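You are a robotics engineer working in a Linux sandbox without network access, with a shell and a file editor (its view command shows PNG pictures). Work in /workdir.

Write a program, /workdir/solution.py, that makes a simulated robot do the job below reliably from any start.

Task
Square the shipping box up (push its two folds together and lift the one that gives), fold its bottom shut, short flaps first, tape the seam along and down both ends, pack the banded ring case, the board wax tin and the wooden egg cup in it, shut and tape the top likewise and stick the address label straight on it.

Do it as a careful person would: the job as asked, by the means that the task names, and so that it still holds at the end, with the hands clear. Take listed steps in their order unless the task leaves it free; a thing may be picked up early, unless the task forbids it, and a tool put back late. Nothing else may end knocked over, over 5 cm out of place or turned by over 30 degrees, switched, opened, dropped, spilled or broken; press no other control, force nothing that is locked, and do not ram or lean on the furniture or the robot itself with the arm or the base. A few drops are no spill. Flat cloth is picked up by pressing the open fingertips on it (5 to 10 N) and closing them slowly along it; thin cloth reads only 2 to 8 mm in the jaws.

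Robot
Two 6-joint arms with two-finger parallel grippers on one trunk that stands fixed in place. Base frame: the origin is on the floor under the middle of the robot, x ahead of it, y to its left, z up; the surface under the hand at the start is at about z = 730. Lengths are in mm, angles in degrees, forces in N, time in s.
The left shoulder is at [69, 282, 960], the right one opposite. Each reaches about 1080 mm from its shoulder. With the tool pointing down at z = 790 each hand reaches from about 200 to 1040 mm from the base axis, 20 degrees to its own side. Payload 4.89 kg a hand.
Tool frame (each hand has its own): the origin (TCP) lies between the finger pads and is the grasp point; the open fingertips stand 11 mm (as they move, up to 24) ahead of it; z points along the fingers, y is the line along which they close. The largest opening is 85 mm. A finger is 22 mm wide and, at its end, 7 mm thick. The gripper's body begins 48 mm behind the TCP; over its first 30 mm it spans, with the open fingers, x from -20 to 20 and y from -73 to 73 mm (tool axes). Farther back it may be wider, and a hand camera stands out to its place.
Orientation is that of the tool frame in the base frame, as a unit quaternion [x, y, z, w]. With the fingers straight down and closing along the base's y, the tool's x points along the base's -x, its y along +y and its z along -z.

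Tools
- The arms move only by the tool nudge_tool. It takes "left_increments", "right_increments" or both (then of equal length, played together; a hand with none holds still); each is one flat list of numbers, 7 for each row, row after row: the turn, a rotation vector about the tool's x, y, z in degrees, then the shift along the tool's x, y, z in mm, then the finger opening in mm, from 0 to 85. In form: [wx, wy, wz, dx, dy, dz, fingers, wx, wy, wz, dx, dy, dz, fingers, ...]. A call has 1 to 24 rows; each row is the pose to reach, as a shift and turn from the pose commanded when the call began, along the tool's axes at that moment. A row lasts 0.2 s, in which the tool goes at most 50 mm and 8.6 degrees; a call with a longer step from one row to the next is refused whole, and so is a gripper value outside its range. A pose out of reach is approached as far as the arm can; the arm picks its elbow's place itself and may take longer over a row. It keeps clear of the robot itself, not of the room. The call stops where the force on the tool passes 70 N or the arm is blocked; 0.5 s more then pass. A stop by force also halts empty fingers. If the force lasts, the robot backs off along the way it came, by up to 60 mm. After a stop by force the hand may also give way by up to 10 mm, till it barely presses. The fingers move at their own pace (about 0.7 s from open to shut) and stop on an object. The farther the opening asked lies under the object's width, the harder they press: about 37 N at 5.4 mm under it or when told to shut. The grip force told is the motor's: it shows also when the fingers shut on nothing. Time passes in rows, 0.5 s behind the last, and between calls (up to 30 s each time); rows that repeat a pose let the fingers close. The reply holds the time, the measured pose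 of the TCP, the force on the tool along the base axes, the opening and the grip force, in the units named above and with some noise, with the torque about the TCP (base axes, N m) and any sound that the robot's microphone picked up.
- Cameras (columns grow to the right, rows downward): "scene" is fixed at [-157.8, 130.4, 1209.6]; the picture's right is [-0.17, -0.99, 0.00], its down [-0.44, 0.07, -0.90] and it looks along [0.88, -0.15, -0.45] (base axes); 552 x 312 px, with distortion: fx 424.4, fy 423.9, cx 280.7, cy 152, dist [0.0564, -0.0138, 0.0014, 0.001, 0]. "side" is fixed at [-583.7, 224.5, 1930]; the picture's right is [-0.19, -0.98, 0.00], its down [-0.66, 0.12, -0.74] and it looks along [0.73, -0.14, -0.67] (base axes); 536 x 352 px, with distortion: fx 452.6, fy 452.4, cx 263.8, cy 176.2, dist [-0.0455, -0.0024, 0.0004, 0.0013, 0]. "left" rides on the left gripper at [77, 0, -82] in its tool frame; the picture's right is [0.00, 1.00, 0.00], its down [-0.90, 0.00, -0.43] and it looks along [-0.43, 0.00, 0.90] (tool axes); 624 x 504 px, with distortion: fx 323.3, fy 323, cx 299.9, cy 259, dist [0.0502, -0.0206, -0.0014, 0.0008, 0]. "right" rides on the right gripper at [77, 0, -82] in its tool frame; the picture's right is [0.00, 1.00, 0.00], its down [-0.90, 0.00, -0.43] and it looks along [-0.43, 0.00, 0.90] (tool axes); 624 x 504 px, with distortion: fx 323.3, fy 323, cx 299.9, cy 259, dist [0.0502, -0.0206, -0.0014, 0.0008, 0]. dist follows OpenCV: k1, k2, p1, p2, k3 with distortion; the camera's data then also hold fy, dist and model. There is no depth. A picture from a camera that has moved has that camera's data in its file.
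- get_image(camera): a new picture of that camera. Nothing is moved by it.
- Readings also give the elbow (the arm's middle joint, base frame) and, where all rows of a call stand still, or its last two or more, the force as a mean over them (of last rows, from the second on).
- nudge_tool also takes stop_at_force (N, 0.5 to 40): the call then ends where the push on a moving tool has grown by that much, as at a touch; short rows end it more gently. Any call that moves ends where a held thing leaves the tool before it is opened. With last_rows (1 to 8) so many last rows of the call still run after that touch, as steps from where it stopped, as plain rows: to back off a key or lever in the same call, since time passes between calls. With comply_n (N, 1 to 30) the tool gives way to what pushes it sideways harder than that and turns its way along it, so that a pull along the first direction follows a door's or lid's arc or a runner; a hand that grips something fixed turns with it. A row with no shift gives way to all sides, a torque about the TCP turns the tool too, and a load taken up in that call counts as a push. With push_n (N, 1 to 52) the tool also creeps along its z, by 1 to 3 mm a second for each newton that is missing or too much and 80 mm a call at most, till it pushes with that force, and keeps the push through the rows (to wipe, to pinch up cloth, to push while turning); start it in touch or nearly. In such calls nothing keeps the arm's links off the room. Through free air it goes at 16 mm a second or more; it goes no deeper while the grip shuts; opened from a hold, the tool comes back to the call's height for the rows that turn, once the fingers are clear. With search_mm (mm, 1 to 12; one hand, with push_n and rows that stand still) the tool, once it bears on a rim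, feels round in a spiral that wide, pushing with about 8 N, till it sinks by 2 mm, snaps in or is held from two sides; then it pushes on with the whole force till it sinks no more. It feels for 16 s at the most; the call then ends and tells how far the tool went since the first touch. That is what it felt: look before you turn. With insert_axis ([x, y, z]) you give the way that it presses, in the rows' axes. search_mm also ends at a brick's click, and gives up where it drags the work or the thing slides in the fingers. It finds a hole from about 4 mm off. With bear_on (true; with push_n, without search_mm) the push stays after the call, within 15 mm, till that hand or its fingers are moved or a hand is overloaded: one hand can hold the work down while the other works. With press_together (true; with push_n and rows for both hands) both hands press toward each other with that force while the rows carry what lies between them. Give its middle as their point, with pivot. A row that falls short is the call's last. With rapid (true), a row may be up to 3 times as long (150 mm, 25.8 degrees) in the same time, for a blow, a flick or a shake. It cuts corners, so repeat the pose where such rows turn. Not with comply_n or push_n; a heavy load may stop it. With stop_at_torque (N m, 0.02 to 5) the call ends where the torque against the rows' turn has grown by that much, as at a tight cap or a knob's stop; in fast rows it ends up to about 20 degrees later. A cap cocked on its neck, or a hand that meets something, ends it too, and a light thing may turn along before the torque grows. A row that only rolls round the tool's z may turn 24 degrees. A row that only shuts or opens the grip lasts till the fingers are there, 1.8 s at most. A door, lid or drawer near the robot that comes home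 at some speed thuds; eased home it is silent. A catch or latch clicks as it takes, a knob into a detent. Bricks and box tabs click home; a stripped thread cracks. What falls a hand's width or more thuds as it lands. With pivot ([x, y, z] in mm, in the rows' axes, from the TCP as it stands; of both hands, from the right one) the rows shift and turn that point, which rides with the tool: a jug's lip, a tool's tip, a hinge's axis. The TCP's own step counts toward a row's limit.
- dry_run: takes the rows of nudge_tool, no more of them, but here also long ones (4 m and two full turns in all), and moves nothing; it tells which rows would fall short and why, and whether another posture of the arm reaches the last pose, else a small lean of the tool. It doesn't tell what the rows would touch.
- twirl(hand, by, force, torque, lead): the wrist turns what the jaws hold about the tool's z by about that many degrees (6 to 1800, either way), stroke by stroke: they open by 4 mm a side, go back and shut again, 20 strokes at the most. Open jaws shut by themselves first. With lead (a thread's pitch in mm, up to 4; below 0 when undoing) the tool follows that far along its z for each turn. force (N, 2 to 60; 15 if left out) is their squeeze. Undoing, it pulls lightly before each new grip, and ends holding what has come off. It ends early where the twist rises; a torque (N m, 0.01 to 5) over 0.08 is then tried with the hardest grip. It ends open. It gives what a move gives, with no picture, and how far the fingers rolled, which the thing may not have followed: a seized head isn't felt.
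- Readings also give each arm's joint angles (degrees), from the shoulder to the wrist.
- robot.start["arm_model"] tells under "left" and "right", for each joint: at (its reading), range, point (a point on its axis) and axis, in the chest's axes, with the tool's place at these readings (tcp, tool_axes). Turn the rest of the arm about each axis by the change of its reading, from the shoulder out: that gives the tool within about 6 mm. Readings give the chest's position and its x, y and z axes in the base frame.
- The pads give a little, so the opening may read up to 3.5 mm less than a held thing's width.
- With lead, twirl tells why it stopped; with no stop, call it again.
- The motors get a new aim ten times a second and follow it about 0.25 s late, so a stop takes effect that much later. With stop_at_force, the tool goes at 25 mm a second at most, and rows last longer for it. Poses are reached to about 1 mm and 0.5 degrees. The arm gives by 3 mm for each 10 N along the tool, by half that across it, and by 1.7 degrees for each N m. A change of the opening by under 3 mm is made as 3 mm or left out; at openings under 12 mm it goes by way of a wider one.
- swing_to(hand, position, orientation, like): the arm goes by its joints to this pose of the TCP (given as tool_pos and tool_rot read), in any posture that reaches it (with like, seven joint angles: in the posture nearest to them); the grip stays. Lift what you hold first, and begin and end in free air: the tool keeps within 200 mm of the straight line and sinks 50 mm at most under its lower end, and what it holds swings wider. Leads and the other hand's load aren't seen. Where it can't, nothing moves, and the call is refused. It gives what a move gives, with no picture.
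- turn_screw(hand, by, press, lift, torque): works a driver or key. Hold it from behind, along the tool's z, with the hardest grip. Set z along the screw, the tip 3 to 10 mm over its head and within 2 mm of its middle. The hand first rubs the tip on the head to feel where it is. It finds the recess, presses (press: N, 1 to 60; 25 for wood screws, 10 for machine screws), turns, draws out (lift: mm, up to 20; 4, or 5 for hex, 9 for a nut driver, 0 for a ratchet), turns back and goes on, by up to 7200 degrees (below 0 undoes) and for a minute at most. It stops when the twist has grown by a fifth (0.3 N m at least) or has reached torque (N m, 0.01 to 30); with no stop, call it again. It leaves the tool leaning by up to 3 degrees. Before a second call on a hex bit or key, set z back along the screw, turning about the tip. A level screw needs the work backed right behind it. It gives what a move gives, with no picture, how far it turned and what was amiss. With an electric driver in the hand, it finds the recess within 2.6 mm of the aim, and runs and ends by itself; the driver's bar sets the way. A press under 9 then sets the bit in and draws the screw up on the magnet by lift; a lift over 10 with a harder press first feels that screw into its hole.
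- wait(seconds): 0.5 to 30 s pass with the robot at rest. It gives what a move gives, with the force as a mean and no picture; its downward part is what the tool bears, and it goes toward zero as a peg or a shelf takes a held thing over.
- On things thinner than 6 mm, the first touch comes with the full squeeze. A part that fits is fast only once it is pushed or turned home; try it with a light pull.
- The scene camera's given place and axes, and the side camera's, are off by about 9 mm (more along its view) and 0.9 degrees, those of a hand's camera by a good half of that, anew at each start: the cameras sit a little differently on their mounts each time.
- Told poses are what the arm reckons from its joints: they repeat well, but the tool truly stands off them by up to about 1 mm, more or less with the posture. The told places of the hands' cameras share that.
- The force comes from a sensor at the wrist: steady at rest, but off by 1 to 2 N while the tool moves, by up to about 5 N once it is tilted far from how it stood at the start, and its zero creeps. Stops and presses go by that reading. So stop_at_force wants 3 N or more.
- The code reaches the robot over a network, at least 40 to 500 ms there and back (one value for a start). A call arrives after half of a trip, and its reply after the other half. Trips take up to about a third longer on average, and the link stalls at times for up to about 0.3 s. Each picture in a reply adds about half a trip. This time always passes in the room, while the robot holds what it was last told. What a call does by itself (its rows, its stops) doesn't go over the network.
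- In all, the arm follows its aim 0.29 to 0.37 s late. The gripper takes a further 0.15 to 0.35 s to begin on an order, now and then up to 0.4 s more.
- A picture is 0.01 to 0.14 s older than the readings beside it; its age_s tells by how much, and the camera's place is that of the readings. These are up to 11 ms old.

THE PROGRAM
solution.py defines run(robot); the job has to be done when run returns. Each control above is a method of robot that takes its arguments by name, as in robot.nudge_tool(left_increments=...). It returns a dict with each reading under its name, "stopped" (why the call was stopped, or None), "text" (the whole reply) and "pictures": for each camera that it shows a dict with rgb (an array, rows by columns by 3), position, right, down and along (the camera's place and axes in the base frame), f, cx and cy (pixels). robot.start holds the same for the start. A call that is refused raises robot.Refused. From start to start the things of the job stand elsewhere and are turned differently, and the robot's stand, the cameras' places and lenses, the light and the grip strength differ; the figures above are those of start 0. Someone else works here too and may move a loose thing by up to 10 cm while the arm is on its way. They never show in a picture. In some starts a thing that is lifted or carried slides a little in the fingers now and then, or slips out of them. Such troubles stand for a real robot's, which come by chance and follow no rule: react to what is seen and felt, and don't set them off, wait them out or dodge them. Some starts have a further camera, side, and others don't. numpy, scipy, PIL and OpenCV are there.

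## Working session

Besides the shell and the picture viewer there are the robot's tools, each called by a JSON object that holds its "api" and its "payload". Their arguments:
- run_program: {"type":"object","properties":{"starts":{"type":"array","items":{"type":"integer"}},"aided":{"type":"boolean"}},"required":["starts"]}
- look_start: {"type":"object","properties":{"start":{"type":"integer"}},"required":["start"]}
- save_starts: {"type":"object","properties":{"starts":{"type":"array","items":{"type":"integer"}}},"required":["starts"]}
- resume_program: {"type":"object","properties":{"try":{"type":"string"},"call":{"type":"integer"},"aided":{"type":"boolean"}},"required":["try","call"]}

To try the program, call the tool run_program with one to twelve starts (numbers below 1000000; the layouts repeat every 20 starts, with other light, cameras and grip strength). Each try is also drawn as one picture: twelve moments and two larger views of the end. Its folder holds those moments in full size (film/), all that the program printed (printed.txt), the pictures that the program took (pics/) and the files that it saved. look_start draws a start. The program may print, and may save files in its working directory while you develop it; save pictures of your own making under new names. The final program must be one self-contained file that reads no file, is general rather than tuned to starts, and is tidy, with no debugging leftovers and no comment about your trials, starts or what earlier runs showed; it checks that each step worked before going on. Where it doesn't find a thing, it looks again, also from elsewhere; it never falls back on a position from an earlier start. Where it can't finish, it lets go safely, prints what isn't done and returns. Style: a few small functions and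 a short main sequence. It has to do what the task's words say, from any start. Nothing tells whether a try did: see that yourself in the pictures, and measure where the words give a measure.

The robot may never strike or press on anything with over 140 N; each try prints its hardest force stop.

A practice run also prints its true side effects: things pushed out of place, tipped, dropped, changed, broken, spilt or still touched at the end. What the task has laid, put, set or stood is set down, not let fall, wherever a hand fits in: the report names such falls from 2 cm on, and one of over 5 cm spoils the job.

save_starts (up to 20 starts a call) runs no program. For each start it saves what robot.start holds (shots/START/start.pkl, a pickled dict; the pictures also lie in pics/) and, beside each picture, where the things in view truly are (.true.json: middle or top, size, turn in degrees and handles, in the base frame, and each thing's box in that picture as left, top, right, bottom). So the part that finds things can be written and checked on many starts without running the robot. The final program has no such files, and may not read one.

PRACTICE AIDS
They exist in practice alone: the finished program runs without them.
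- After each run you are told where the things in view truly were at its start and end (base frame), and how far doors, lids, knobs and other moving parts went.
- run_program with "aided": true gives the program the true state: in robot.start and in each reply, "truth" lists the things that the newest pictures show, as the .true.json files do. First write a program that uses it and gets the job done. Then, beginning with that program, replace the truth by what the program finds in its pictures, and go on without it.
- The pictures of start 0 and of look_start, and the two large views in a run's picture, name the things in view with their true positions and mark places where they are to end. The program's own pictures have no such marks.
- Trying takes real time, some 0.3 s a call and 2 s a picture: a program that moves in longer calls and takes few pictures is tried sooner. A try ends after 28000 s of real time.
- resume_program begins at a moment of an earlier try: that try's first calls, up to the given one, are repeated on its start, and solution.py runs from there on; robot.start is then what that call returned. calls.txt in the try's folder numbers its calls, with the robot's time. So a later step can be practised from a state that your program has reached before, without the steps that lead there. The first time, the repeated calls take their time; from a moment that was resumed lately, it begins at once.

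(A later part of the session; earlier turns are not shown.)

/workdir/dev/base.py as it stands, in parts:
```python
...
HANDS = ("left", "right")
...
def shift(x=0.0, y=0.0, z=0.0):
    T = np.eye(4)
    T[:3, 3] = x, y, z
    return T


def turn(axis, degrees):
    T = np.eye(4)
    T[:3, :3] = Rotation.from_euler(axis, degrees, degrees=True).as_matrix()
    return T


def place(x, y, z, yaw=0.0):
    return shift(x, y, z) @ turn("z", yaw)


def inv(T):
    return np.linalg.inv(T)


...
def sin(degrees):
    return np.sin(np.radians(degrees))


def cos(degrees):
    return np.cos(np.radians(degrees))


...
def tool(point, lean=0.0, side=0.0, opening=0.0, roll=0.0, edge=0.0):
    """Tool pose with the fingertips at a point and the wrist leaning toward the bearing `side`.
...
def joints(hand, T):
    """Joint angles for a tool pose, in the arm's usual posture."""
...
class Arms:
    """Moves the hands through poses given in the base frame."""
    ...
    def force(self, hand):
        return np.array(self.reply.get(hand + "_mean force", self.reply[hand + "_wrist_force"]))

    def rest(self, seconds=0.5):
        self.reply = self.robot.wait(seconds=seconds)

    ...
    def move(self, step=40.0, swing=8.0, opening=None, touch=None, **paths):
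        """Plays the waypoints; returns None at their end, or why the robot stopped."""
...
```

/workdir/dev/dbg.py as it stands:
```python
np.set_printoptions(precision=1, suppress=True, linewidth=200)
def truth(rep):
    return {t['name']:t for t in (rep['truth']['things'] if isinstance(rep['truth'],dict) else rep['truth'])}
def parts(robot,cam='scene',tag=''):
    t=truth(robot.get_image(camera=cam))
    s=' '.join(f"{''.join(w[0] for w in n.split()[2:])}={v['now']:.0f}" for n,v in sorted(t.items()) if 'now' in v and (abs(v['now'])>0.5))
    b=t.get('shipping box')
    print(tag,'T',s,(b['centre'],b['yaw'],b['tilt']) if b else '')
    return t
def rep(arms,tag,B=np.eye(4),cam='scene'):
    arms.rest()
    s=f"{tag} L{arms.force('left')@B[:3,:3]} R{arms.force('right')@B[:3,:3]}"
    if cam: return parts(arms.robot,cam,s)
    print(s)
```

{"api": "resume_program", "payload": {"try": "runs/012_start7", "call": 112, "aided": true}}

```text
start 7: the program ran to its end; ended at 238 s after 98 calls; force stops 4, the hardest at 96 N; side effects: none; picture: runs/013_start7/film.png
truly, at the start (base frame, mm): shipping box middle [640.0, 17.0, 732.0], turned -60.0 degrees; banded ring case middle [872.0, -371.0, 748.0], turned -71.0 degrees; shipping box inside top [606.0, -3.0, 798.0], turned -60.0 degrees; board wax tin middle [480.0, 115.0, 744.0], turned 84.0 degrees; wooden egg cup middle [539.0, 216.0, 750.0], turned 129.0 degrees; address label middle [680.0, 264.0, 805.0], turned -22.0 degrees; label feeder middle [681.0, 267.0, 767.0], turned -22.0 degrees; shipping box back bottom flap middle [637.0, -135.0, 740.0], turned to 0.0 degrees (shut 90.0, open 0.0); shipping box right bottom flap middle [656.0, -159.0, 734.0], turned to -0.0 degrees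 (shut 90.0, open 0.0); shipping box left wall middle [625.0, 43.0, 738.0], turned to 2.0 degrees (shut 90.0, open 0.0); shipping box left bottom flap middle [560.0, 5.0, 738.0], turned to 0.0 degrees (shut 90.0, open 0.0); shipping box left top flap middle [690.0, 81.0, 738.0], turned to 0.0 degrees (shut 90.0, open 0.0); shipping box back wall middle [705.0, -95.0, 740.0], turned to 178.0 degrees (shut 90.0, open 0.0); shipping box right wall middle [721.0, -122.0, 734.0], turned to 2.0 degrees (shut 90.0, open 0.0); shipping box front bottom flap middle [572.0, -23.0, 732.0], turned to 0.0 degrees (shut 90.0, open 0.0); shipping box front top flap middle [708.0, 57.0, 732.0], turned to 0.0 degrees (shut 90.0, open 0.0)
truly, at the end (base frame, mm): shipping box middle [597.0, -13.0, 841.0], turned -159.0 degrees; banded ring case middle [872.0, -371.0, 748.0], turned -71.0 degrees; shipping box inside top [621.0, -75.0, 881.0], turned -159.0 degrees; board wax tin middle [480.0, 115.0, 744.0], turned 84.0 degrees; wooden egg cup middle [539.0, 216.0, 750.0], turned 129.0 degrees; address label middle [680.0, 264.0, 805.0], turned -22.0 degrees; shipping box front bottom flap middle [597.0, -13.0, 920.0], turned to 1.1 degrees (shut 90.0, open 0.0); shipping box back bottom flap middle [640.0, -140.0, 920.0], turned to -1.4 degrees (shut 90.0, open 0.0); shipping box left bottom flap middle [679.0, -51.0, 894.0], turned to 71.4 degrees (shut 90.0, open 0.0); shipping box right bottom flap middle [558.0, -101.0, 894.0], turned to 71.9 degrees (shut 90.0, open 0.0); shipping box back wall middle [640.0, -140.0, 841.0], turned to 92.8 degrees (shut 90.0, open 0.0); shipping box left wall middle [709.0, -41.0, 841.0], turned to 87.2 degrees (shut 90.0, open 0.0); shipping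 box right wall middle [528.0, -111.0, 841.0], turned to 87.2 degrees (shut 90.0, open 0.0); shipping box front top flap middle [597.0, -14.0, 763.0], turned to 1.9 degrees (shut 90.0, open 0.0); shipping box left top flap middle [708.0, -41.0, 767.0], turned to 1.3 degrees (shut 90.0, open 0.0); shipping box back top flap middle [640.0, -139.0, 763.0], turned to 0.4 degrees (shut 90.0, open 0.0)
truly, parts that move: shipping box back bottom flap turns from 90 (shut) to 0 (open) degrees: 0 at the start, -4.1 to 8.8 on the way, -1.4 at the end; shipping box right bottom flap turns from 90 (shut) to 0 (open) degrees: -0 at the start, -0 to 132.1 on the way, 71.9 at the end; shipping box left wall turns from 90 (shut) to 0 (open) degrees: 2 at the start, 2 to 90.4 on the way, 87.2 at the end; shipping box left bottom flap turns from 90 (shut) to 0 (open) degrees: 0 at the start, 0 to 122.7 on the way, 71.4 at the end; shipping box left top flap turns from 90 (shut) to 0 (open) degrees: 0 at the start, 0 to 1.4 on the way, 1.3 at the end; shipping box back wall turns from 90 (shut) to 0 (open) degrees: 178 at the start, 89.6 to 178 on the way, 92.8 at the end; shipping box right wall turns from 90 (shut) to 0 (open) degrees: 2 at the start, 2 to 90.4 on the way, 87.2 at the end; shipping box front bottom flap turns from 90 (shut) to 0 (open) degrees: 0 at the start, 0 to 11.9 on the way, 1.1 at the end
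he stop); the commanded pose is now the measured one
90 L[ 0.3 -6.1  2. ] R[-0.3  5.4  0.3] T bbf=9 btf=1 bw=90 fbf=7 lbf=68 ltf=1 lw=90 rbf=72 rw=90 ([595.0, -13.0, 841.0], -137.0, 90)
STOPPED stopped in row 5 (left hand): the force on the tool passed its limit at 96 N (the readings are from after the stop); the commanded pose is now the measured one
back L[ 0.5 -6.3  1.9] R[0.6 5.3 0.7] T bbf=9 bw=90 fbf=7 lbf=68 ltf=1 lw=90 rbf=72 rw=90 ([596.0, -13.0, 841.0], -137.0, 90)
[29.7, 35.7, 0.0, 63.5, 99.1, 89.9, 74.8]
('press', 70) L[-0.3  0.4  0.4] R[-0.5  0.  -0.7] T btf=1 bw=93 ftf=1 lbf=66 ltf=1 lw=87 rbf=72 rw=87 ([597.0, -14.0, 841.0], -159.0, 90)
('press', 55) L[ 1.1 -0.2 19.1] R[-0.5  0.  -0.7] T btf=1 bw=93 ftf=1 lbf=71 ltf=1 lw=87 rbf=72 rw=87 ([597.0, -13.0, 841.0], -159.0, 90)
SHORT left [13.1  1.9] [30.0, 39.4, 0.0, 68.4, 106.2, 90.9, 75.1]
('press', 51) L[-0.7  1.4 26.4] R[-0.5  0.  -0.7] T btf=1 bw=93 ftf=2 lbf=72 ltf=1 lw=87 rbf=72 rw=87 ([597.0, -13.0, 841.0], -159.0, 90)
SHORT left [14.7  2.1] [30.1, 39.6, 0.0, 68.0, 105.8, 91.0, 75.2]
('press', 49) L[ 0.1 -0.3 29.8] R[-0.5  0.  -0.7] T btf=1 bw=93 ftf=2 lbf=73 ltf=1 lw=87 rbf=72 rw=87 ([597.0, -13.0, 841.0], -159.0, 90)
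SHORT left [15.9  2.4] [30.1, 39.8, 0.0, 67.7, 105.4, 91.2, 75.2]
('press', 47) L[ 1.2  0.5 33.3] R[-0.4  0.  -0.7] T btf=1 bw=93 ftf=2 lbf=73 ltf=1 lw=87 rbf=72 rw=87 ([597.0, -13.0, 841.0], -159.0, 90)
SHORT left [17.8  2.5] [30.2, 39.8, 0.0, 67.6, 105.3, 91.3, 75.2]
('press', 45) L[-1.6  1.3 35.5] R[-0.4  0.1 -0.7] T btf=1 bw=93 fbf=1 ftf=2 lbf=73 ltf=1 lw=87 rbf=72 rw=87 ([597.0, -13.0, 841.0], -159.0, 90)
SHORT left [19.4  2.9] [30.2, 40.1, 0.0, 67.2, 104.8, 91.4, 75.3]
('press', 43) L[ 0.2  0.5 38.8] R[-0.4  0.1 -0.6] T btf=1 bw=93 fbf=1 ftf=2 lbf=74 ltf=1 lw=87 rbf=72 rw=87 ([597.0, -13.0, 841.0], -159.0, 90)
SHORT left [19.4  2.9] [30.1, 40.1, 0.0, 67.7, 105.2, 91.5, 75.3]
('press', 40) L[-1.2 -2.6 39.5] R[-0.4  0.1 -0.6] T bbf=-4 bw=91 fbf=12 ftf=12 lbf=76 ltf=1 lw=89 rbf=72 rw=89 ([592.0, -1.0, 840.0], -159.0, 89)
SHORT left [23.1  3.1] [30.2, 40.3, 0.0, 67.4, 105.0, 91.6, 75.3]
('press', 36) L[-1.2 -2.4 44.3] R[-0.3  0.1 -0.6] T bbf=-4 bw=91 fbf=12 ftf=12 lbf=77 ltf=1 lw=89 rbf=72 rw=89 ([592.0, -1.0, 840.0], -159.0, 89)
STOPPED stopped in row 4 (left hand): the held thing left the tool; the commanded pose is now the measured one
off L[-0.4  0.3 -0.6] R[-0.   0.3 -0.3] T bbf=-1 bw=93 fbf=1 ftf=2 lbf=71 ltf=1 lw=87 rbf=72 rw=87 ([597.0, -13.0, 841.0], -159.0, 90)
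```

```bash
cd /workdir && cut -c1-200 runs/013_start7/printed.txt | head -34; grep -n "" runs/013_start7/calls.txt | sed -n 113,175p | tr '\n' ';'
```

```text
near L[-0.3 -0.6  0.2] R[ 1.3  0.4 -0.2] T bbf=1 btf=-1 bw=92 ftf=1 lbf=1 ltf=1 lw=88 rbf=1 rw=88 ([585.0, -78.0, 841.0], -90.0, 90)
4 L[-0.8 -0.8  0.3] R[ 1.8  0.6 -0.1]
0 L[-2.2 -1.1 -0.2] R[ 3.5  0.9 -0.7]
-2 L[-6.8 -1.1  0.1] R[ 8.2  1.  -0.7]
-3 L[-9.5 -1.2  0.5] R[10.9  0.9 -0.7]
0 L[-6.  -7.2 -0.4] R[ 6.9  7.8 -1.2] T bbf=1 bw=90 ftf=1 lbf=1 ltf=1 lw=90 rbf=1 rw=90 ([586.0, -79.0, 856.0], -90.0, 90)
1 L[-7.2  0.1  0.8] R[ 7.7  1.9 -0.1] T bbf=1 bw=90 ftf=1 lbf=1 ltf=1 lw=90 rbf=1 rw=90 ([584.0, -13.0, 856.0], -136.0, 90)
2 L[-6.9 -0.1  1. ] R[6.9 1.5 2.4] T bbf=1 bw=90 ftf=1 lbf=1 ltf=1 lw=90 rbf=1 rw=90 ([584.0, -13.0, 842.0], -136.0, 90)
STOPPED stopped in row 3 (left hand): the held thing left the tool; the commanded pose is now the measured one
open L[0.6 0.2 0.6] R[0.  1.6 0.2] T bbf=1 bw=92 ftf=1 lbf=1 ltf=1 lw=88 rbf=1 rw=88 ([585.0, -12.0, 841.0], -135.0, 90)
ready L[0.6 0.2 0.6] R[ 0.4  1.8 -0.1] T bbf=1 bw=92 ftf=1 lbf=1 ltf=1 lw=88 rbf=1 rw=88 ([585.0, -12.0, 841.0], -135.0, 90)
[10.5, 50.4, 0.0, 46.9, 75.7, 62.0, -129.9] [4.0, 3.0, 0.0, 134.1, 165.1, 68.2, -35.4]
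0 L[ 0.2 -0.   0.4] R[0.7 2.  0.4] T bbf=1 bw=92 ftf=1 lbf=1 ltf=1 lw=88 rbf=1 rw=88 ([585.0, -12.0, 841.0], -135.0, 90)
45 L[-3.4 -0.1  1.9] R[4.3 1.9 2.6] T bbf=1 bw=93 ftf=1 lbf=47 ltf=1 lw=87 rbf=38 rw=87 ([590.0, -6.0, 841.0], -136.0, 90)
90 L[-2.2 -0.5  5. ] R[2.7 3.4 6.2] T bbf=1 bw=93 ftf=1 lbf=85 ltf=1 lw=87 rbf=84 rw=87 ([590.0, -7.0, 841.0], -136.0, 90)
110 L[-0.6  0.4  5.3] R[1.2 2.5 5.5] T bbf=1 bw=93 ftf=1 lbf=105 ltf=1 lw=87 rbf=108 rw=87 ([590.0, -7.0, 841.0], -136.0, 90)
130 L[1.  0.2 4.9] R[-0.7  2.   5.1] T bbf=1 bw=93 ftf=1 lbf=123 ltf=1 lw=87 rbf=132 rw=87 ([590.0, -7.0, 841.0], -136.0, 90)
back L[0.7 0.1 0.5] R[0.2 2.2 0.2] T bbf=1 bw=93 ftf=1 lbf=67 ltf=1 lw=87 rbf=72 rw=87 ([590.0, -7.0, 841.0], -136.0, 90)
ready L[ 0.7 -1.5 -0.1] R[ 0.8  0.8 -1.8] T bbf=1 bw=93 ftf=1 lbf=67 ltf=1 lw=87 rbf=72 rw=87 ([590.0, -7.0, 841.0], -136.0, 90)
[21.7, 15.2, 0.0, 119.9, 167.8, 76.8, -19.3] [3.4, 42.2, 0.0, 60.3, 77.7, 64.5, -137.0]
0 L[ 0.5 -1.7  0. ] R[ 0.7  0.9 -1.5] T bbf=1 bw=93 ftf=1 lbf=67 ltf=1 lw=87 rbf=72 rw=87 ([590.0, -7.0, 841.0], -136.0, 90)
STOPPED stopped in row 10 (left hand): the force on the tool passed its limit at 80 N (the readings are from after the stop); the commanded pose is now the measured one
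45 L[ 1.  -6.1  0.8] R[ 0.6  5.3 -1.4] T bbf=9 bw=90 fbf=7 ftf=1 lbf=68 ltf=1 lw=90 rbf=72 rw=90 ([593.0, -11.0, 841.0], -138.0, 90)
STOPPED stopped in row 7 (left hand): the force on the tool passed its limit at 81 N (the readings are from after the stop); the commanded pose is now the measured one
75 L[ 1.4 -5.3  1.2] R[ 0.8  4.9 -0.6] T bbf=9 btf=1 bw=90 fbf=7 ftf=1 lbf=68 ltf=1 lw=90 rbf=72 rw=90 ([594.0, -12.0, 841.0], -138.0, 90)
STOPPED stopped in row 7 (left hand): the force on the tool passed its limit at 82 N (the readings are from after the stop); the commanded pose is now the measured one
90 L[ 0.3 -6.1  2. ] R[-0.3  5.4  0.3] T bbf=9 btf=1 bw=90 fbf=7 lbf=68 ltf=1 lw=90 rbf=72 rw=90 ([595.0, -13.0, 841.0], -137.0, 90)
STOPPED stopped in row 5 (left hand): the force on the tool passed its limit at 96 N (the readings are from after the stop); the commanded pose is now the measured one
back L[ 0.5 -6.3  1.9] R[0.6 5.3 0.7] T bbf=9 bw=90 fbf=7 lbf=68 ltf=1 lw=90 rbf=72 rw=90 ([596.0, -13.0, 841.0], -137.0, 90)
[29.7, 35.7, 0.0, 63.5, 99.1, 89.9, 74.8]
('press', 70) L[-0.3  0.4  0.4] R[-0.5  0.  -0.7] T btf=1 bw=93 ftf=1 lbf=66 ltf=1 lw=87 rbf=72 rw=87 ([597.0, -14.0, 841.0], -159.0, 90)
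('press', 55) L[ 1.1 -0.2 19.1] R[-0.5  0.  -0.7] T btf=1 bw=93 ftf=1 lbf=71 ltf=1 lw=87 rbf=72 rw=87 ([597.0, -13.0, 841.0], -159.0, 90)
SHORT left [13.1  1.9] [30.0, 39.4, 0.0, 68.4, 106.2, 90.9, 75.1]
('press', 51) L[-0.7  1.4 26.4] R[-0.5  0.  -0.7] T btf=1 bw=93 ftf=2 lbf=72 ltf=1 lw=87 rbf=72 rw=87 ([597.0, -13.0, 841.0], -159.0, 90)
113:113 137.7 s nudge_tool;114:114 138.8 s wait;115:115 138.8 s get_image;116:116 140.6 s nudge_tool;117:117 141.7 s wait;118:118 142.6 s nudge_tool;119:119 143.7 s wait;120:120 144.5 s nudge_tool;121:121 145.6 s wait;122:122 146.5 s nudge_tool;123:123 147.5 s wait;124:124 148.4 s nudge_tool;125:125 149.5 s wait;126:126 149.5 s get_image;127:127 152.8 s nudge_tool;128:128 153.9 s wait;129:129 154.0 s get_image;130:130 155.9 s nudge_tool;131:131 157.0 s wait;132:132 157.0 s get_image;133:133 158.1 s nudge_tool;134:134 159.6 s nudge_tool;135:135 160.7 s wait;136:136 160.7 s get_image;137:137 162.2 s nudge_tool;138:138 163.3 s wait;139:139 163.3 s get_image;140:140 165.1 s nudge_tool;141:141 166.1 s wait;142:142 166.2 s get_image;143:143 168.9 s nudge_tool;144:144 170.0 s wait;145:145 170.0 s get_image;146:146 172.8 s nudge_tool;147:147 173.8 s wait;148:148 173.9 s get_image;149:149 175.7 s nudge_tool;150:150 176.8 s wait;151:151 176.8 s get_image;152:152 178.6 s nudge_tool;153:153 179.6 s wait;154:154 179.7 s get_image;155:155 182.0 s nudge_tool;156:156 183.1 s wait;157:157 183.1 s get_image;158:158 184.4 s nudge_tool;159:159 188.2 s nudge_tool;160:160 189.2 s wait;161:161 189.3 s get_image;162:162 191.0 s nudge_tool;163:163 192.1 s wait;164:164 192.1 s get_image;165:165 194.8 s nudge_tool;166:166 195.9 s wait;167:167 195.9 s get_image;168:168 197.8 s nudge_tool;169:169 198.9 s wait;170:170 198.9 s get_image;171:171 200.9 s nudge_tool;172:172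 201.9 s wait;173:173 202.0 s get_image;174:174 203.5 s nudge_tool;175:175 204.6 s wait;
```

View /workdir/runs/013_start7/film.png

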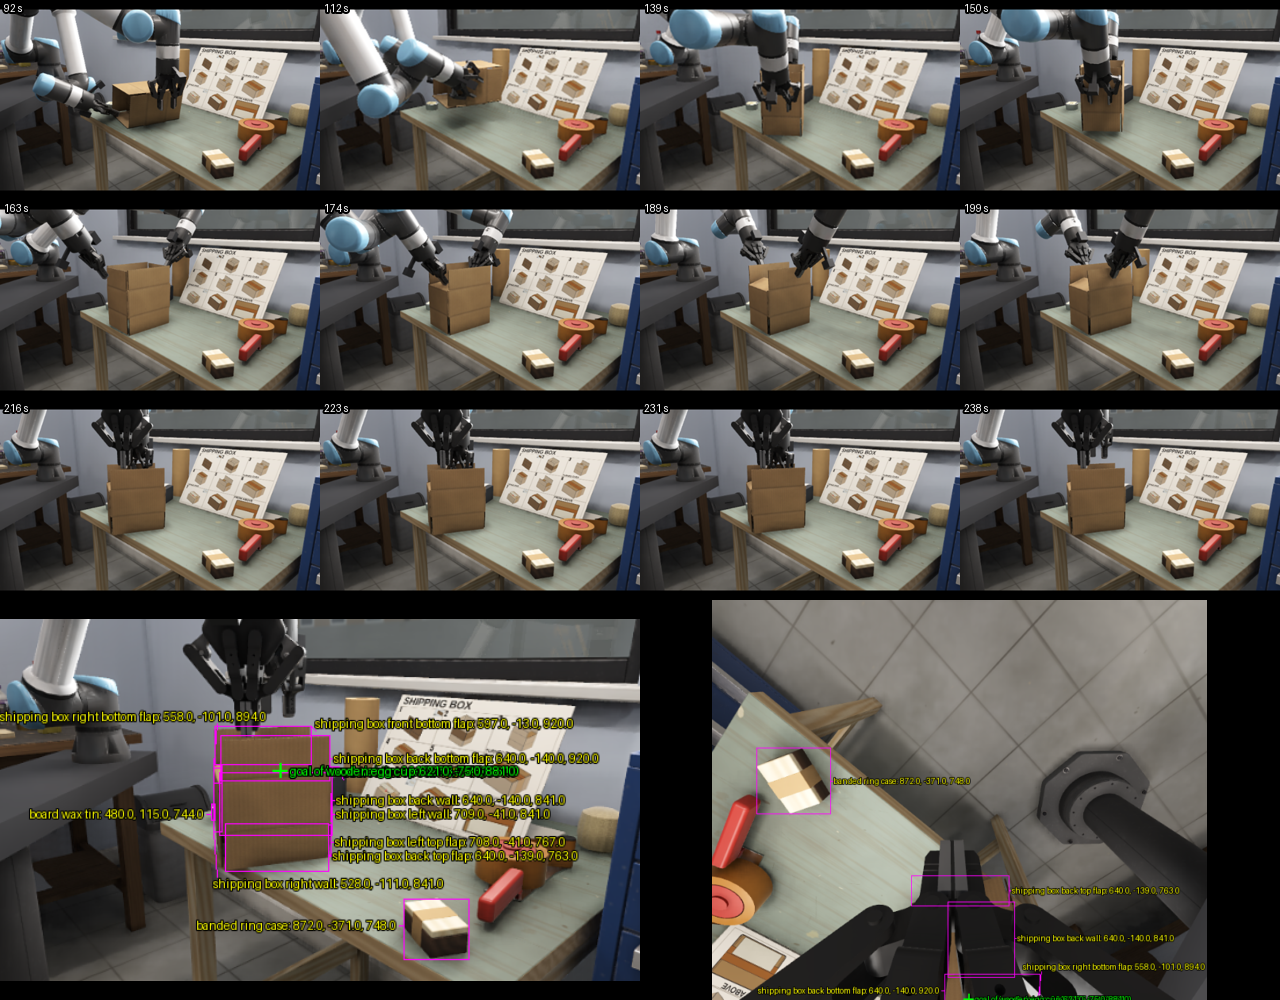

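```bash
cd /workdir && cat > dev/e8.py <<'EOF'
def flap_point(hinge, angle, r, off):
    return np.array(hinge)+r*np.array([-sin(angle),cos(angle)])+off*np.array([cos(angle),sin(angle)])
def run(robot):
    a=Arms(robot)
    B=place(637,-54,841.5,-136)     # +X toward the front edge, +Y right hand's side
    a.move(left=shift(0,0,120)@a.aim['left'],right=shift(0,0,120)@a.aim['right'])
    def rf(t,off=0,dz=0):
        p=flap_point((67,45.5),t,42,off+1.5+11*abs(cos(t+35)))
        return B@tool((30,p[0],p[1]+dz),35,90)
    hold=lambda z: B@tool((0,-32,z),10,-90,85)
    a.move(right=[shift(0,0,100)@rf(0,25),rf(0,25)])
    a.move(left=[hold(150)],opening=85); print(a.reply['left_joint angles'])
    a.move(left=hold(70),step=20); rep(a,70,B)
    a.move(left=hold(30),step=8); rep(a,30,B)
    last=0
    for top in (20,45,75,90):
        a.move(step=6,right=[rf(t) for t in range(last,top+1,5)]); rep(a,top,B); last=top
    a.move(right=rf(90,dz=-4)); rep(a,'press',B)
    a.move(left=hold(150),step=15); rep(a,'left up',B)
    def lf(t,off=0,dz=0):
        p=flap_point((67,45.5),t,40,off+1.5)
        return B@tool((-20,-p[0]+25,p[1]+dz),20,180,50,roll=0,edge=11)
    a.move(left=[shift(0,0,70)@lf(0,15)],opening=50); print(a.reply['left_joint angles'])
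    a.move(left=lf(0,15),step=15); rep(a,'ready',B)
    last=0
    for top in (20,45,75,90):
        a.move(step=6,left=[lf(t) for t in range(last,top+1,5)]); rep(a,top,B); last=top
    a.move(left=lf(90,dz=-5)); rep(a,'press',B)
    a.move(right=[shift(0,0,15)@a.aim['right'],B@shift(0,100,100)@inv(B)@a.aim['right']],step=15); rep(a,'right off',B)
EOF
cat dev/base.py dev/dbg.py dev/e8.py > solution.py && python3 -c "
from solution import *
B=place(637,-54,841.5,-136)
for T in (B@tool((0,-32,30),10,-90,85),B@tool((-20,0,47),20,180,50,roll=0,edge=11),B@tool((20,0,47),20,0,50,roll=0,edge=11),B@tool((20,0,47),20,0,50,roll=180,edge=-11)): print(joints('left',T))
print(joints('right',B@tool((30,25,47),35,90)))
"

```

```text
[ 27.1  32.8  90.1 132.4  86.8 -18.6]
[  21.9   41.6   66.9   99.9   71.8 -115.5]
[ 36.7  39.4  73.9 116.6 109.7  80.1]
[ 36.7  39.4  73.9 116.6 109.7 -99.9]
[   6.9   35.9   77.9   91.    62.8 -132.7]
```

```bash
cd /workdir && sed -i 's/B@tool((30,p\[0\]/B@tool((-45,p[0]/; s/B@tool((-20,-p\[0\]+25,p\[1\]+dz),20,180,50,roll=0,edge=11)/B@tool((40,-p[0]+25,p[1]+dz),20,0,50,roll=0,edge=11)/' dev/e8.py && cat dev/base.py dev/dbg.py dev/e8.py > solution.py
```

```text
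(no output)
```

{"api": "resume_program", "payload": {"try": "runs/013_start7", "call": 156, "aided": true}}

```text
start 7: the program ran to its end; ended at 239 s after 49 calls; force stops 0; side effects: parcel right bottom is still touched; picture: runs/014_start7/film.png
truly, at the start (base frame, mm): shipping box middle [640.0, 17.0, 732.0], turned -60.0 degrees; banded ring case middle [872.0, -371.0, 748.0], turned -71.0 degrees; shipping box inside top [606.0, -3.0, 798.0], turned -60.0 degrees; board wax tin middle [480.0, 115.0, 744.0], turned 84.0 degrees; wooden egg cup middle [539.0, 216.0, 750.0], turned 129.0 degrees; address label middle [680.0, 264.0, 805.0], turned -22.0 degrees; label feeder middle [681.0, 267.0, 767.0], turned -22.0 degrees; shipping box back bottom flap middle [637.0, -135.0, 740.0], turned to 0.0 degrees (shut 90.0, open 0.0); shipping box right bottom flap middle [656.0, -159.0, 734.0], turned to -0.0 degrees (shut 90.0, open 0.0); shipping box left wall middle [625.0, 43.0, 738.0], turned to 2.0 degrees (shut 90.0, open 0.0); shipping box left bottom flap middle [560.0, 5.0, 738.0], turned to 0.0 degrees (shut 90.0, open 0.0); shipping box left top flap middle [690.0, 81.0, 738.0], turned to 0.0 degrees (shut 90.0, open 0.0); shipping box back wall middle [705.0, -95.0, 740.0], turned to 178.0 degrees (shut 90.0, open 0.0); shipping box right wall middle [721.0, -122.0, 734.0], turned to 2.0 degrees (shut 90.0, open 0.0); shipping box front bottom flap middle [572.0, -23.0, 732.0], turned to 0.0 degrees (shut 90.0, open 0.0); shipping box front top flap middle [708.0, 57.0, 732.0], turned to 0.0 degrees (shut 90.0, open 0.0)
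truly, at the end (base frame, mm): shipping box middle [531.0, -16.0, 861.0], turned -111.0 degrees; banded ring case middle [872.0, -371.0, 748.0], turned -71.0 degrees; shipping box inside top [598.0, -42.0, 890.0], turned -111.0 degrees; board wax tin middle [480.0, 115.0, 744.0], turned 84.0 degrees; wooden egg cup middle [539.0, 216.0, 750.0], turned 129.0 degrees; address label middle [680.0, 264.0, 805.0], turned -22.0 degrees; shipping box right bottom flap middle [576.0, -105.0, 890.0], turned to 92.3 degrees (shut 90.0, open 0.0); shipping box back bottom flap middle [664.0, -74.0, 918.0], turned to -1.5 degrees (shut 90.0, open 0.0); shipping box back wall middle [652.0, -69.0, 840.0], turned to 93.0 degrees (shut 90.0, open 0.0); shipping box front bottom flap middle [542.0, -20.0, 939.0], turned to -1.0 degrees (shut 90.0, open 0.0); shipping box right wall middle [557.0, -133.0, 850.0], turned to 87.0 degrees (shut 90.0, open 0.0); shipping box left bottom flap middle [622.0, 17.0, 905.0], turned to 66.8 degrees (shut 90.0, open 0.0); shipping box left wall middle [626.0, 48.0, 850.0], turned to 87.0 degrees (shut 90.0, open 0.0); shipping box back top flap middle [641.0, -65.0, 762.0], turned to 0.3 degrees (shut 90.0, open 0.0); shipping box right top flap middle [546.0, -129.0, 776.0], turned to -0.0 degrees (shut 90.0, open 0.0); shipping box front top flap middle [521.0, -12.0, 783.0], turned to 1.4 degrees (shut 90.0, open 0.0)
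truly, parts that move: shipping box back bottom flap turns from 90 (shut) to 0 (open) degrees: 0 at the start, -1.6 to 8.6 on the way, -1.5 at the end; shipping box right bottom flap turns from 90 (shut) to 0 (open) degrees: -0 at the start, -0 to 132.1 on the way, 92.3 at the end; shipping box left wall turns from 90 (shut) to 0 (open) degrees: 2 at the start, 2 to 90.4 on the way, 87 at the end; shipping box left bottom flap turns from 90 (shut) to 0 (open) degrees: 0 at the start, 0 to 122.7 on the way, 66.8 at the end; shipping box left top flap turns from 90 (shut) to 0 (open) degrees: 0 at the start, 0 to 1.4 on the way, 1.4 at the end; shipping box back wall turns from 90 (shut) to 0 (open) degrees: 178 at the start, 89.6 to 178 on the way, 93 at the end; shipping box right wall turns from 90 (shut) to 0 (open) degrees: 2 at the start, 2 to 90.4 on the way, 87 at the end; shipping box front bottom flap turns from 90 (shut) to 0 (open) degrees: 0 at the start, -1 to 0.4 on the way, -1 at the end
[27.1, 25.8, 0.0, 81.9, 117.3, 86.6, -18.7]
70 L[ 0.1 -0.1  0.4] R[ 0.9  0.8 -1.4] T bbf=1 bw=93 ftf=1 lbf=67 ltf=1 lw=87 rbf=72 rw=87 ([590.0, -7.0, 841.0], -136.0, 90)
30 L[-0.2 -0.1  4.6] R[ 0.9  0.9 -1.4] T bw=93 fbf=-1 ftf=1 lbf=106 ltf=1 lw=87 rbf=105 rw=87 ([590.0, -7.0, 841.0], -136.0, 90)
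20 L[ 0.1 -2.4  3.7] R[0.3 4.4 0.6] T bbf=9 bw=93 fbf=-1 ftf=4 lbf=108 ltf=1 lw=87 rbf=106 rw=87 ([585.0, -2.0, 841.0], -135.0, 89)
45 L[ 0.4 -2.   3.3] R[0.2 4.8 1.6] T bbf=8 bw=93 fbf=-1 ftf=7 lbf=108 ltf=1 lw=87 rbf=105 rw=87 ([567.0, 9.0, 841.0], -132.0, 90)
75 L[ 0.4 -2.   3.6] R[0.2 4.4 0.9] T bbf=5 btf=-1 bw=93 fbf=-1 ftf=4 lbf=108 ltf=1 lw=87 rbf=104 rw=87 ([554.0, 15.0, 841.0], -128.0, 90)
90 L[ 0.2 -2.2  3.6] R[0.4 4.  0.8] T bbf=4 btf=-1 bw=93 fbf=-1 ftf=4 lbf=108 ltf=1 lw=87 rbf=104 rw=87 ([552.0, 16.0, 841.0], -127.0, 90)
press L[ 0.1 -1.9  3.6] R[0.2 3.8 1. ] T bbf=3 btf=-1 bw=93 fbf=-1 ftf=4 lbf=108 ltf=1 lw=87 rbf=104 rw=87 ([551.0, 16.0, 841.0], -127.0, 90)
left up L[-0.3 -0.2 -0.6] R[ 0.6  1.  -1. ] T bbf=1 btf=-1 bw=93 fbf=-1 lbf=67 ltf=1 lw=87 rbf=84 rw=87 ([549.0, 18.0, 841.0], -128.0, 90)
[37.5, 26.4, 0.0, 78.2, 108.2, 109.7, 80.9]
ready L[ 0.1  0.4 -0. ] R[ 0.8  1.1 -1.2] T bbf=1 btf=-1 bw=93 fbf=-1 ftf=2 lbf=67 ltf=1 lw=87 rbf=84 rw=87 ([549.0, 18.0, 841.0], -128.0, 90)
20 L[ 0.  -0.1 -0.2] R[ 0.8  1.1 -1.1] T bbf=1 btf=-1 bw=93 fbf=-1 lbf=67 ltf=1 lw=87 rbf=84 rw=87 ([549.0, 18.0, 841.0], -128.0, 90)
45 L[ 0.3  0.1 -0.4] R[ 0.7  1.4 -1.1] T btf=-1 bw=93 fbf=-1 lbf=67 ltf=1 lw=87 rbf=81 rw=87 ([549.0, 16.0, 841.0], -127.0, 90)
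75 L[-1.4 -2.  17.2] R[-0.2  2.9 -1.8] T bbf=-1 btf=-1 bw=93 fbf=-1 lbf=67 ltf=1 lw=87 rbf=77 rw=87 ([540.0, 1.0, 851.0], -119.0, 94)
90 L[-0.   0.4  0.4] R[ 1.1  1.  -1.4] T bbf=-2 bw=93 fbf=-1 ftf=1 lbf=67 lw=87 rbf=87 rw=87 ([531.0, -15.0, 860.0], -111.0, 99)
press L[-0.3  0.1  1.4] R[ 1.1  1.  -1.4] T bbf=-2 bw=93 fbf=-1 ftf=1 lbf=67 lw=87 rbf=92 rw=87 ([532.0, -15.0, 861.0], -111.0, 99)
right off L[0.  0.2 1. ] R[ 0.7  0.7 -1.6] T bbf=-2 bw=93 fbf=-1 ftf=1 lbf=67 lw=87 rbf=92 rw=87 ([531.0, -16.0, 861.0], -111.0, 99)
```

```bash
cd /workdir && cat > dev/e9.py <<'EOF'
def flap_point(hinge, angle, r, off):
    return np.array(hinge)+r*np.array([-sin(angle),cos(angle)])+off*np.array([cos(angle),sin(angle)])
def run(robot):
    a=Arms(robot)
    B=place(637,-54,841.5,-136)     # +X toward the front edge, +Y right hand's side
    def f(s,t,lean,r=45):
        p=flap_point((97,42),t,r,1.5+11*abs(cos(t+lean)))
        return B@turn('z',s)@tool((p[0],0,p[1]),lean)
    a.move(left=f(180,120,35),right=f(0,120,35),step=5)
    a.move(left=f(180,120,35),right=f(0,120,5),step=5,swing=4); rep(a,120,B)
    for t in (130,138,144,150,156):
        a.move(right=f(0,t,5),step=4); rep(a,t,B)
        if np.linalg.norm(a.force('right'))>20: break
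    a.rest(20); rep(a,'held',B)
    a.move(right=[f(0,t,5) for t in range(130,50,-10)],step=6); rep(a,'back',B)
    a.rest(20); rep(a,'later',B)
    for k in range(3):
        a.move(right=[f(0,t,5) for t in range(60,131,10)],step=12); rep(a,'again',B)
        a.move(right=[f(0,t,5) for t in range(130,50,-10)],step=12); rep(a,'back',B)
    a.move(left=[f(180,t,35) for t in range(120,50,-10)],step=6); rep(a,'left back',B)
EOF
cat dev/base.py dev/dbg.py dev/e9.py > solution.py
```

```text
(no output)
```

{"api": "resume_program", "payload": {"try": "runs/013_start7", "call": 150, "aided": true}}

```text
start 7: the program ran to its end; ended at 266 s after 49 calls; force stops 0; side effects: none; picture: runs/015_start7/film.png
truly, at the start (base frame, mm): shipping box middle [640.0, 17.0, 732.0], turned -60.0 degrees; banded ring case middle [872.0, -371.0, 748.0], turned -71.0 degrees; shipping box inside top [606.0, -3.0, 798.0], turned -60.0 degrees; board wax tin middle [480.0, 115.0, 744.0], turned 84.0 degrees; wooden egg cup middle [539.0, 216.0, 750.0], turned 129.0 degrees; address label middle [680.0, 264.0, 805.0], turned -22.0 degrees; label feeder middle [681.0, 267.0, 767.0], turned -22.0 degrees; shipping box back bottom flap middle [637.0, -135.0, 740.0], turned to 0.0 degrees (shut 90.0, open 0.0); shipping box right bottom flap middle [656.0, -159.0, 734.0], turned to -0.0 degrees (shut 90.0, open 0.0); shipping box left wall middle [625.0, 43.0, 738.0], turned to 2.0 degrees (shut 90.0, open 0.0); shipping box left bottom flap middle [560.0, 5.0, 738.0], turned to 0.0 degrees (shut 90.0, open 0.0); shipping box left top flap middle [690.0, 81.0, 738.0], turned to 0.0 degrees (shut 90.0, open 0.0); shipping box back wall middle [705.0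, -95.0, 740.0], turned to 178.0 degrees (shut 90.0, open 0.0); shipping box right wall middle [721.0, -122.0, 734.0], turned to 2.0 degrees (shut 90.0, open 0.0); shipping box front bottom flap middle [572.0, -23.0, 732.0], turned to 0.0 degrees (shut 90.0, open 0.0); shipping box front top flap middle [708.0, 57.0, 732.0], turned to 0.0 degrees (shut 90.0, open 0.0)
truly, at the end (base frame, mm): shipping box middle [597.0, -3.0, 841.0], turned -136.0 degrees; banded ring case middle [872.0, -371.0, 748.0], turned -71.0 degrees; shipping box inside top [643.0, -51.0, 881.0], turned -136.0 degrees; board wax tin middle [480.0, 115.0, 744.0], turned 84.0 degrees; wooden egg cup middle [539.0, 216.0, 750.0], turned 129.0 degrees; address label middle [680.0, 264.0, 805.0], turned -22.0 degrees; shipping box left bottom flap middle [687.0, -8.0, 893.0], turned to 73.3 degrees (shut 90.0, open 0.0); shipping box right bottom flap middle [595.0, -99.0, 880.0], turned to 94.7 degrees (shut 90.0, open 0.0); shipping box left wall middle [711.0, 13.0, 841.0], turned to 87.0 degrees (shut 90.0, open 0.0); shipping box front bottom flap middle [597.0, -3.0, 920.0], turned to 0.4 degrees (shut 90.0, open 0.0); shipping box back bottom flap middle [684.0, -104.0, 920.0], turned to 0.6 degrees (shut 90.0, open 0.0); shipping box right wall middle [570.0, -120.0, 841.0], turned to 87.0 degrees (shut 90.0, open 0.0); shipping box back wall middle [684.0, -104.0, 841.0], turned to 93.0 degrees (shut 90.0, open 0.0); shipping box left top flap middle [710.0, 12.0, 767.0], turned to 1.4 degrees (shut 90.0, open 0.0); shipping box right top flap middle [570.0, -120.0, 767.0], turned to -0.0 degrees (shut 90.0, open 0.0); shipping box front top flap middle [597.0, -3.0, 763.0], turned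 to 0.5 degrees (shut 90.0, open 0.0)
truly, parts that move: shipping box back bottom flap turns from 90 (shut) to 0 (open) degrees: 0 at the start, 0 to 0.6 on the way, 0.6 at the end; shipping box right bottom flap turns from 90 (shut) to 0 (open) degrees: -0 at the start, -0 to 156.2 on the way, 94.7 at the end; shipping box left wall turns from 90 (shut) to 0 (open) degrees: 2 at the start, 2 to 90.4 on the way, 87 at the end; shipping box left bottom flap turns from 90 (shut) to 0 (open) degrees: 0 at the start, 0 to 122.2 on the way, 73.3 at the end; shipping box left top flap turns from 90 (shut) to 0 (open) degrees: 0 at the start, 0 to 1.4 on the way, 1.4 at the end; shipping box back wall turns from 90 (shut) to 0 (open) degrees: 178 at the start, 89.6 to 178 on the way, 93 at the end; shipping box right wall turns from 90 (shut) to 0 (open) degrees: 2 at the start, 2 to 90.4 on the way, 87 at the end; shipping box front bottom flap turns from 90 (shut) to 0 (open) degrees: 0 at the start, 0 to 0.4 on the way, 0.4 at the end
120 L[ 3.4 -0.2  3.3] R[-1.7  0.9  2.1] T bbf=1 btf=1 bw=93 lbf=122 ltf=1 lw=87 rbf=122 rw=87 ([593.0, -6.0, 841.0], -136.0, 90)
130 L[ 3.4 -0.   3.1] R[-1.1  0.3  3.7] T bbf=1 btf=1 bw=93 lbf=122 ltf=1 lw=87 rbf=131 rw=87 ([593.0, -6.0, 841.0], -136.0, 90)
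138 L[ 3.4 -0.1  3. ] R[-1.5 -0.2  3.1] T bbf=1 btf=1 bw=93 lbf=122 ltf=1 lw=87 rbf=138 rw=87 ([593.0, -6.0, 841.0], -136.0, 90)
144 L[ 3.3 -0.1  3. ] R[-1.9  0.2  2.7] T bbf=1 btf=1 bw=93 lbf=122 ltf=1 lw=87 rbf=145 rw=87 ([593.0, -6.0, 841.0], -136.0, 90)
150 L[ 3.3 -0.   2.9] R[-1.9 -0.2  1.9] T bbf=1 btf=1 bw=93 lbf=122 ltf=1 lw=87 rbf=150 rw=87 ([593.0, -6.0, 841.0], -136.0, 90)
156 L[ 3.3 -0.1  2.9] R[-2.5  0.3  1.3] T bbf=1 btf=1 bw=93 lbf=122 ltf=1 lw=87 rbf=156 rw=87 ([593.0, -6.0, 841.0], -136.0, 90)
held L[ 3.1 -0.   2.8] R[-2.4  0.6  1.1] T bbf=1 btf=1 bw=93 lbf=122 ltf=1 lw=87 rbf=156 rw=87 ([593.0, -6.0, 841.0], -136.0, 90)
back L[1.5 0.1 3.8] R[-0.4  0.5 -0.5] T bbf=1 btf=1 bw=93 lbf=122 ltf=1 lw=87 rbf=115 rw=87 ([593.0, -5.0, 841.0], -136.0, 90)
later L[1.4 0.2 3.7] R[-0.4  0.7 -0.4] T bbf=1 btf=1 bw=93 lbf=122 ltf=1 lw=87 rbf=114 rw=87 ([593.0, -5.0, 841.0], -136.0, 90)
again L[1.4 0.4 3.8] R[-0.5  0.2  2.1] T bbf=1 btf=1 bw=93 lbf=122 ltf=1 lw=87 rbf=133 rw=87 ([593.0, -5.0, 841.0], -136.0, 90)
back L[1.3 0.3 3.8] R[-0.4  0.5 -0.9] T bbf=1 btf=1 bw=93 lbf=122 ltf=1 lw=87 rbf=113 rw=87 ([593.0, -5.0, 841.0], -136.0, 90)
again L[1.4 0.1 3.8] R[-1.3  1.8  1.4] T bbf=1 btf=1 bw=93 lbf=122 ltf=1 lw=87 rbf=133 rw=87 ([593.0, -5.0, 841.0], -136.0, 90)
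back L[1.3 0.1 3.7] R[-0.3  0.4 -0.3] T bbf=1 btf=1 bw=93 lbf=122 ltf=1 lw=87 rbf=112 rw=87 ([593.0, -5.0, 841.0], -136.0, 90)
again L[1.3 0.2 3.8] R[-0.7  0.8  2.3] T bbf=1 btf=1 bw=93 lbf=121 ltf=1 lw=87 rbf=132 rw=87 ([593.0, -5.0, 841.0], -136.0, 90)
back L[1.2 0.1 3.8] R[-0.4  0.6 -0.4] T bbf=1 btf=1 bw=93 lbf=122 ltf=1 lw=87 rbf=112 rw=87 ([593.0, -5.0, 841.0], -136.0, 90)
left back L[0.6 0.2 0.3] R[-0.4  0.6 -0.4] T bbf=1 bw=93 lbf=73 ltf=1 lw=87 rbf=95 rw=87 ([597.0, -3.0, 841.0], -136.0, 90)
```

```bash
cd /workdir && cat > dev/e10.py <<'EOF'
def sides(B, axis):
    s=B[1,axis]>0
    return {h:90*axis+(0 if s==(h=='left') else 180) for h in HANDS}
def clamp(B, lean, gap, opening=50):
    return {h:B@turn('x',lean)@turn('z',s)@tool((98.5+gap,0,0),26,0,opening,edge=-11) for h,s in sides(B,0).items()}
def flap_point(hinge, angle, r, off):
    return np.array(hinge)+r*np.array([-sin(angle),cos(angle)])+off*np.array([cos(angle),sin(angle)])
def folder(B, angle, r=42, off=0, lean=35):
    p=flap_point((97,42),angle,r,off+1.5+11*abs(cos(angle+lean)))
    return {h:B@turn('z',s)@tool((p[0],0,p[1]),lean) for h,s in sides(B,0).items()}
def seq(*L): return {h:[l[h] for l in L] for h in HANDS}
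def up(c,z): return {h:shift(0,0,z)@T for h,T in c.items()}
def run(robot):
    a=Arms(robot)
    B=place(631,-59,841.5,-135)     # +X toward the front edge, +Y right hand's side
    a.move(step=8,opening=0,**seq(*[folder(B,t) for t in list(range(0,121,8))+list(range(110,29,-20))],folder(B,0,off=25))); rep(a,'short',B)
    a.move(opening=50,**clamp(B,0,25))
    a.move(step=6,**clamp(B,0,-2)); rep(a,'clamp',B)
    a.move(step=10,**clamp(B,0,25)); rep(a,'open',B)
    a.move(**up(clamp(B,0,25),180))
    def rf(t,off=0,dz=0):
        p=flap_point((67,45.5),t,np.interp(t,[0,50],[58,42]),off+1.5+11*abs(cos(t+35)))
        return B@tool((-45,p[0],p[1]+dz),35,90)
    hold=lambda z: B@tool((0,-32,z),10,-90,85)
    a.move(right=[shift(0,0,60)@rf(0,25),rf(0,25)],opening=0)
    a.move(left=[hold(150)],opening=85); print(a.reply['left_joint angles'])
    a.move(left=hold(80),step=20)
    a.move(left=hold(19),step=8); rep(a,19,B)
    last=0
    for top in (20,45,75,90):
        a.move(step=6,right=[rf(t) for t in range(last,top+1,5)]); rep(a,top,B); last=top
    a.move(right=rf(90,dz=-6)); rep(a,'press',B)
    a.move(left=hold(150),step=15); rep(a,'left up',B)
    def lf(t,off=0,dz=0):
        p=flap_point((67,45.5),t,40,off+1.5)
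        return B@tool((40,-p[0]+25,p[1]+dz),20,0,50,roll=0,edge=11)
    a.move(left=[shift(0,0,70)@lf(0,15)],opening=50); print(a.reply['left_joint angles'])
    a.move(left=lf(0,15),step=15); rep(a,'ready',B)
    last=0
    for top in (20,45,75,90):
        a.move(step=6,left=[lf(t) for t in range(last,top+1,5)]); rep(a,top,B); last=top
    a.move(left=lf(90,dz=-6)); rep(a,'press',B)
    a.move(right=[shift(0,0,15)@a.aim['right'],B@shift(0,100,100)@inv(B)@a.aim['right']],step=15); rep(a,'right off',B)
EOF
cat dev/base.py dev/dbg.py dev/e10.py > solution.py
```

```text
(no output)
```

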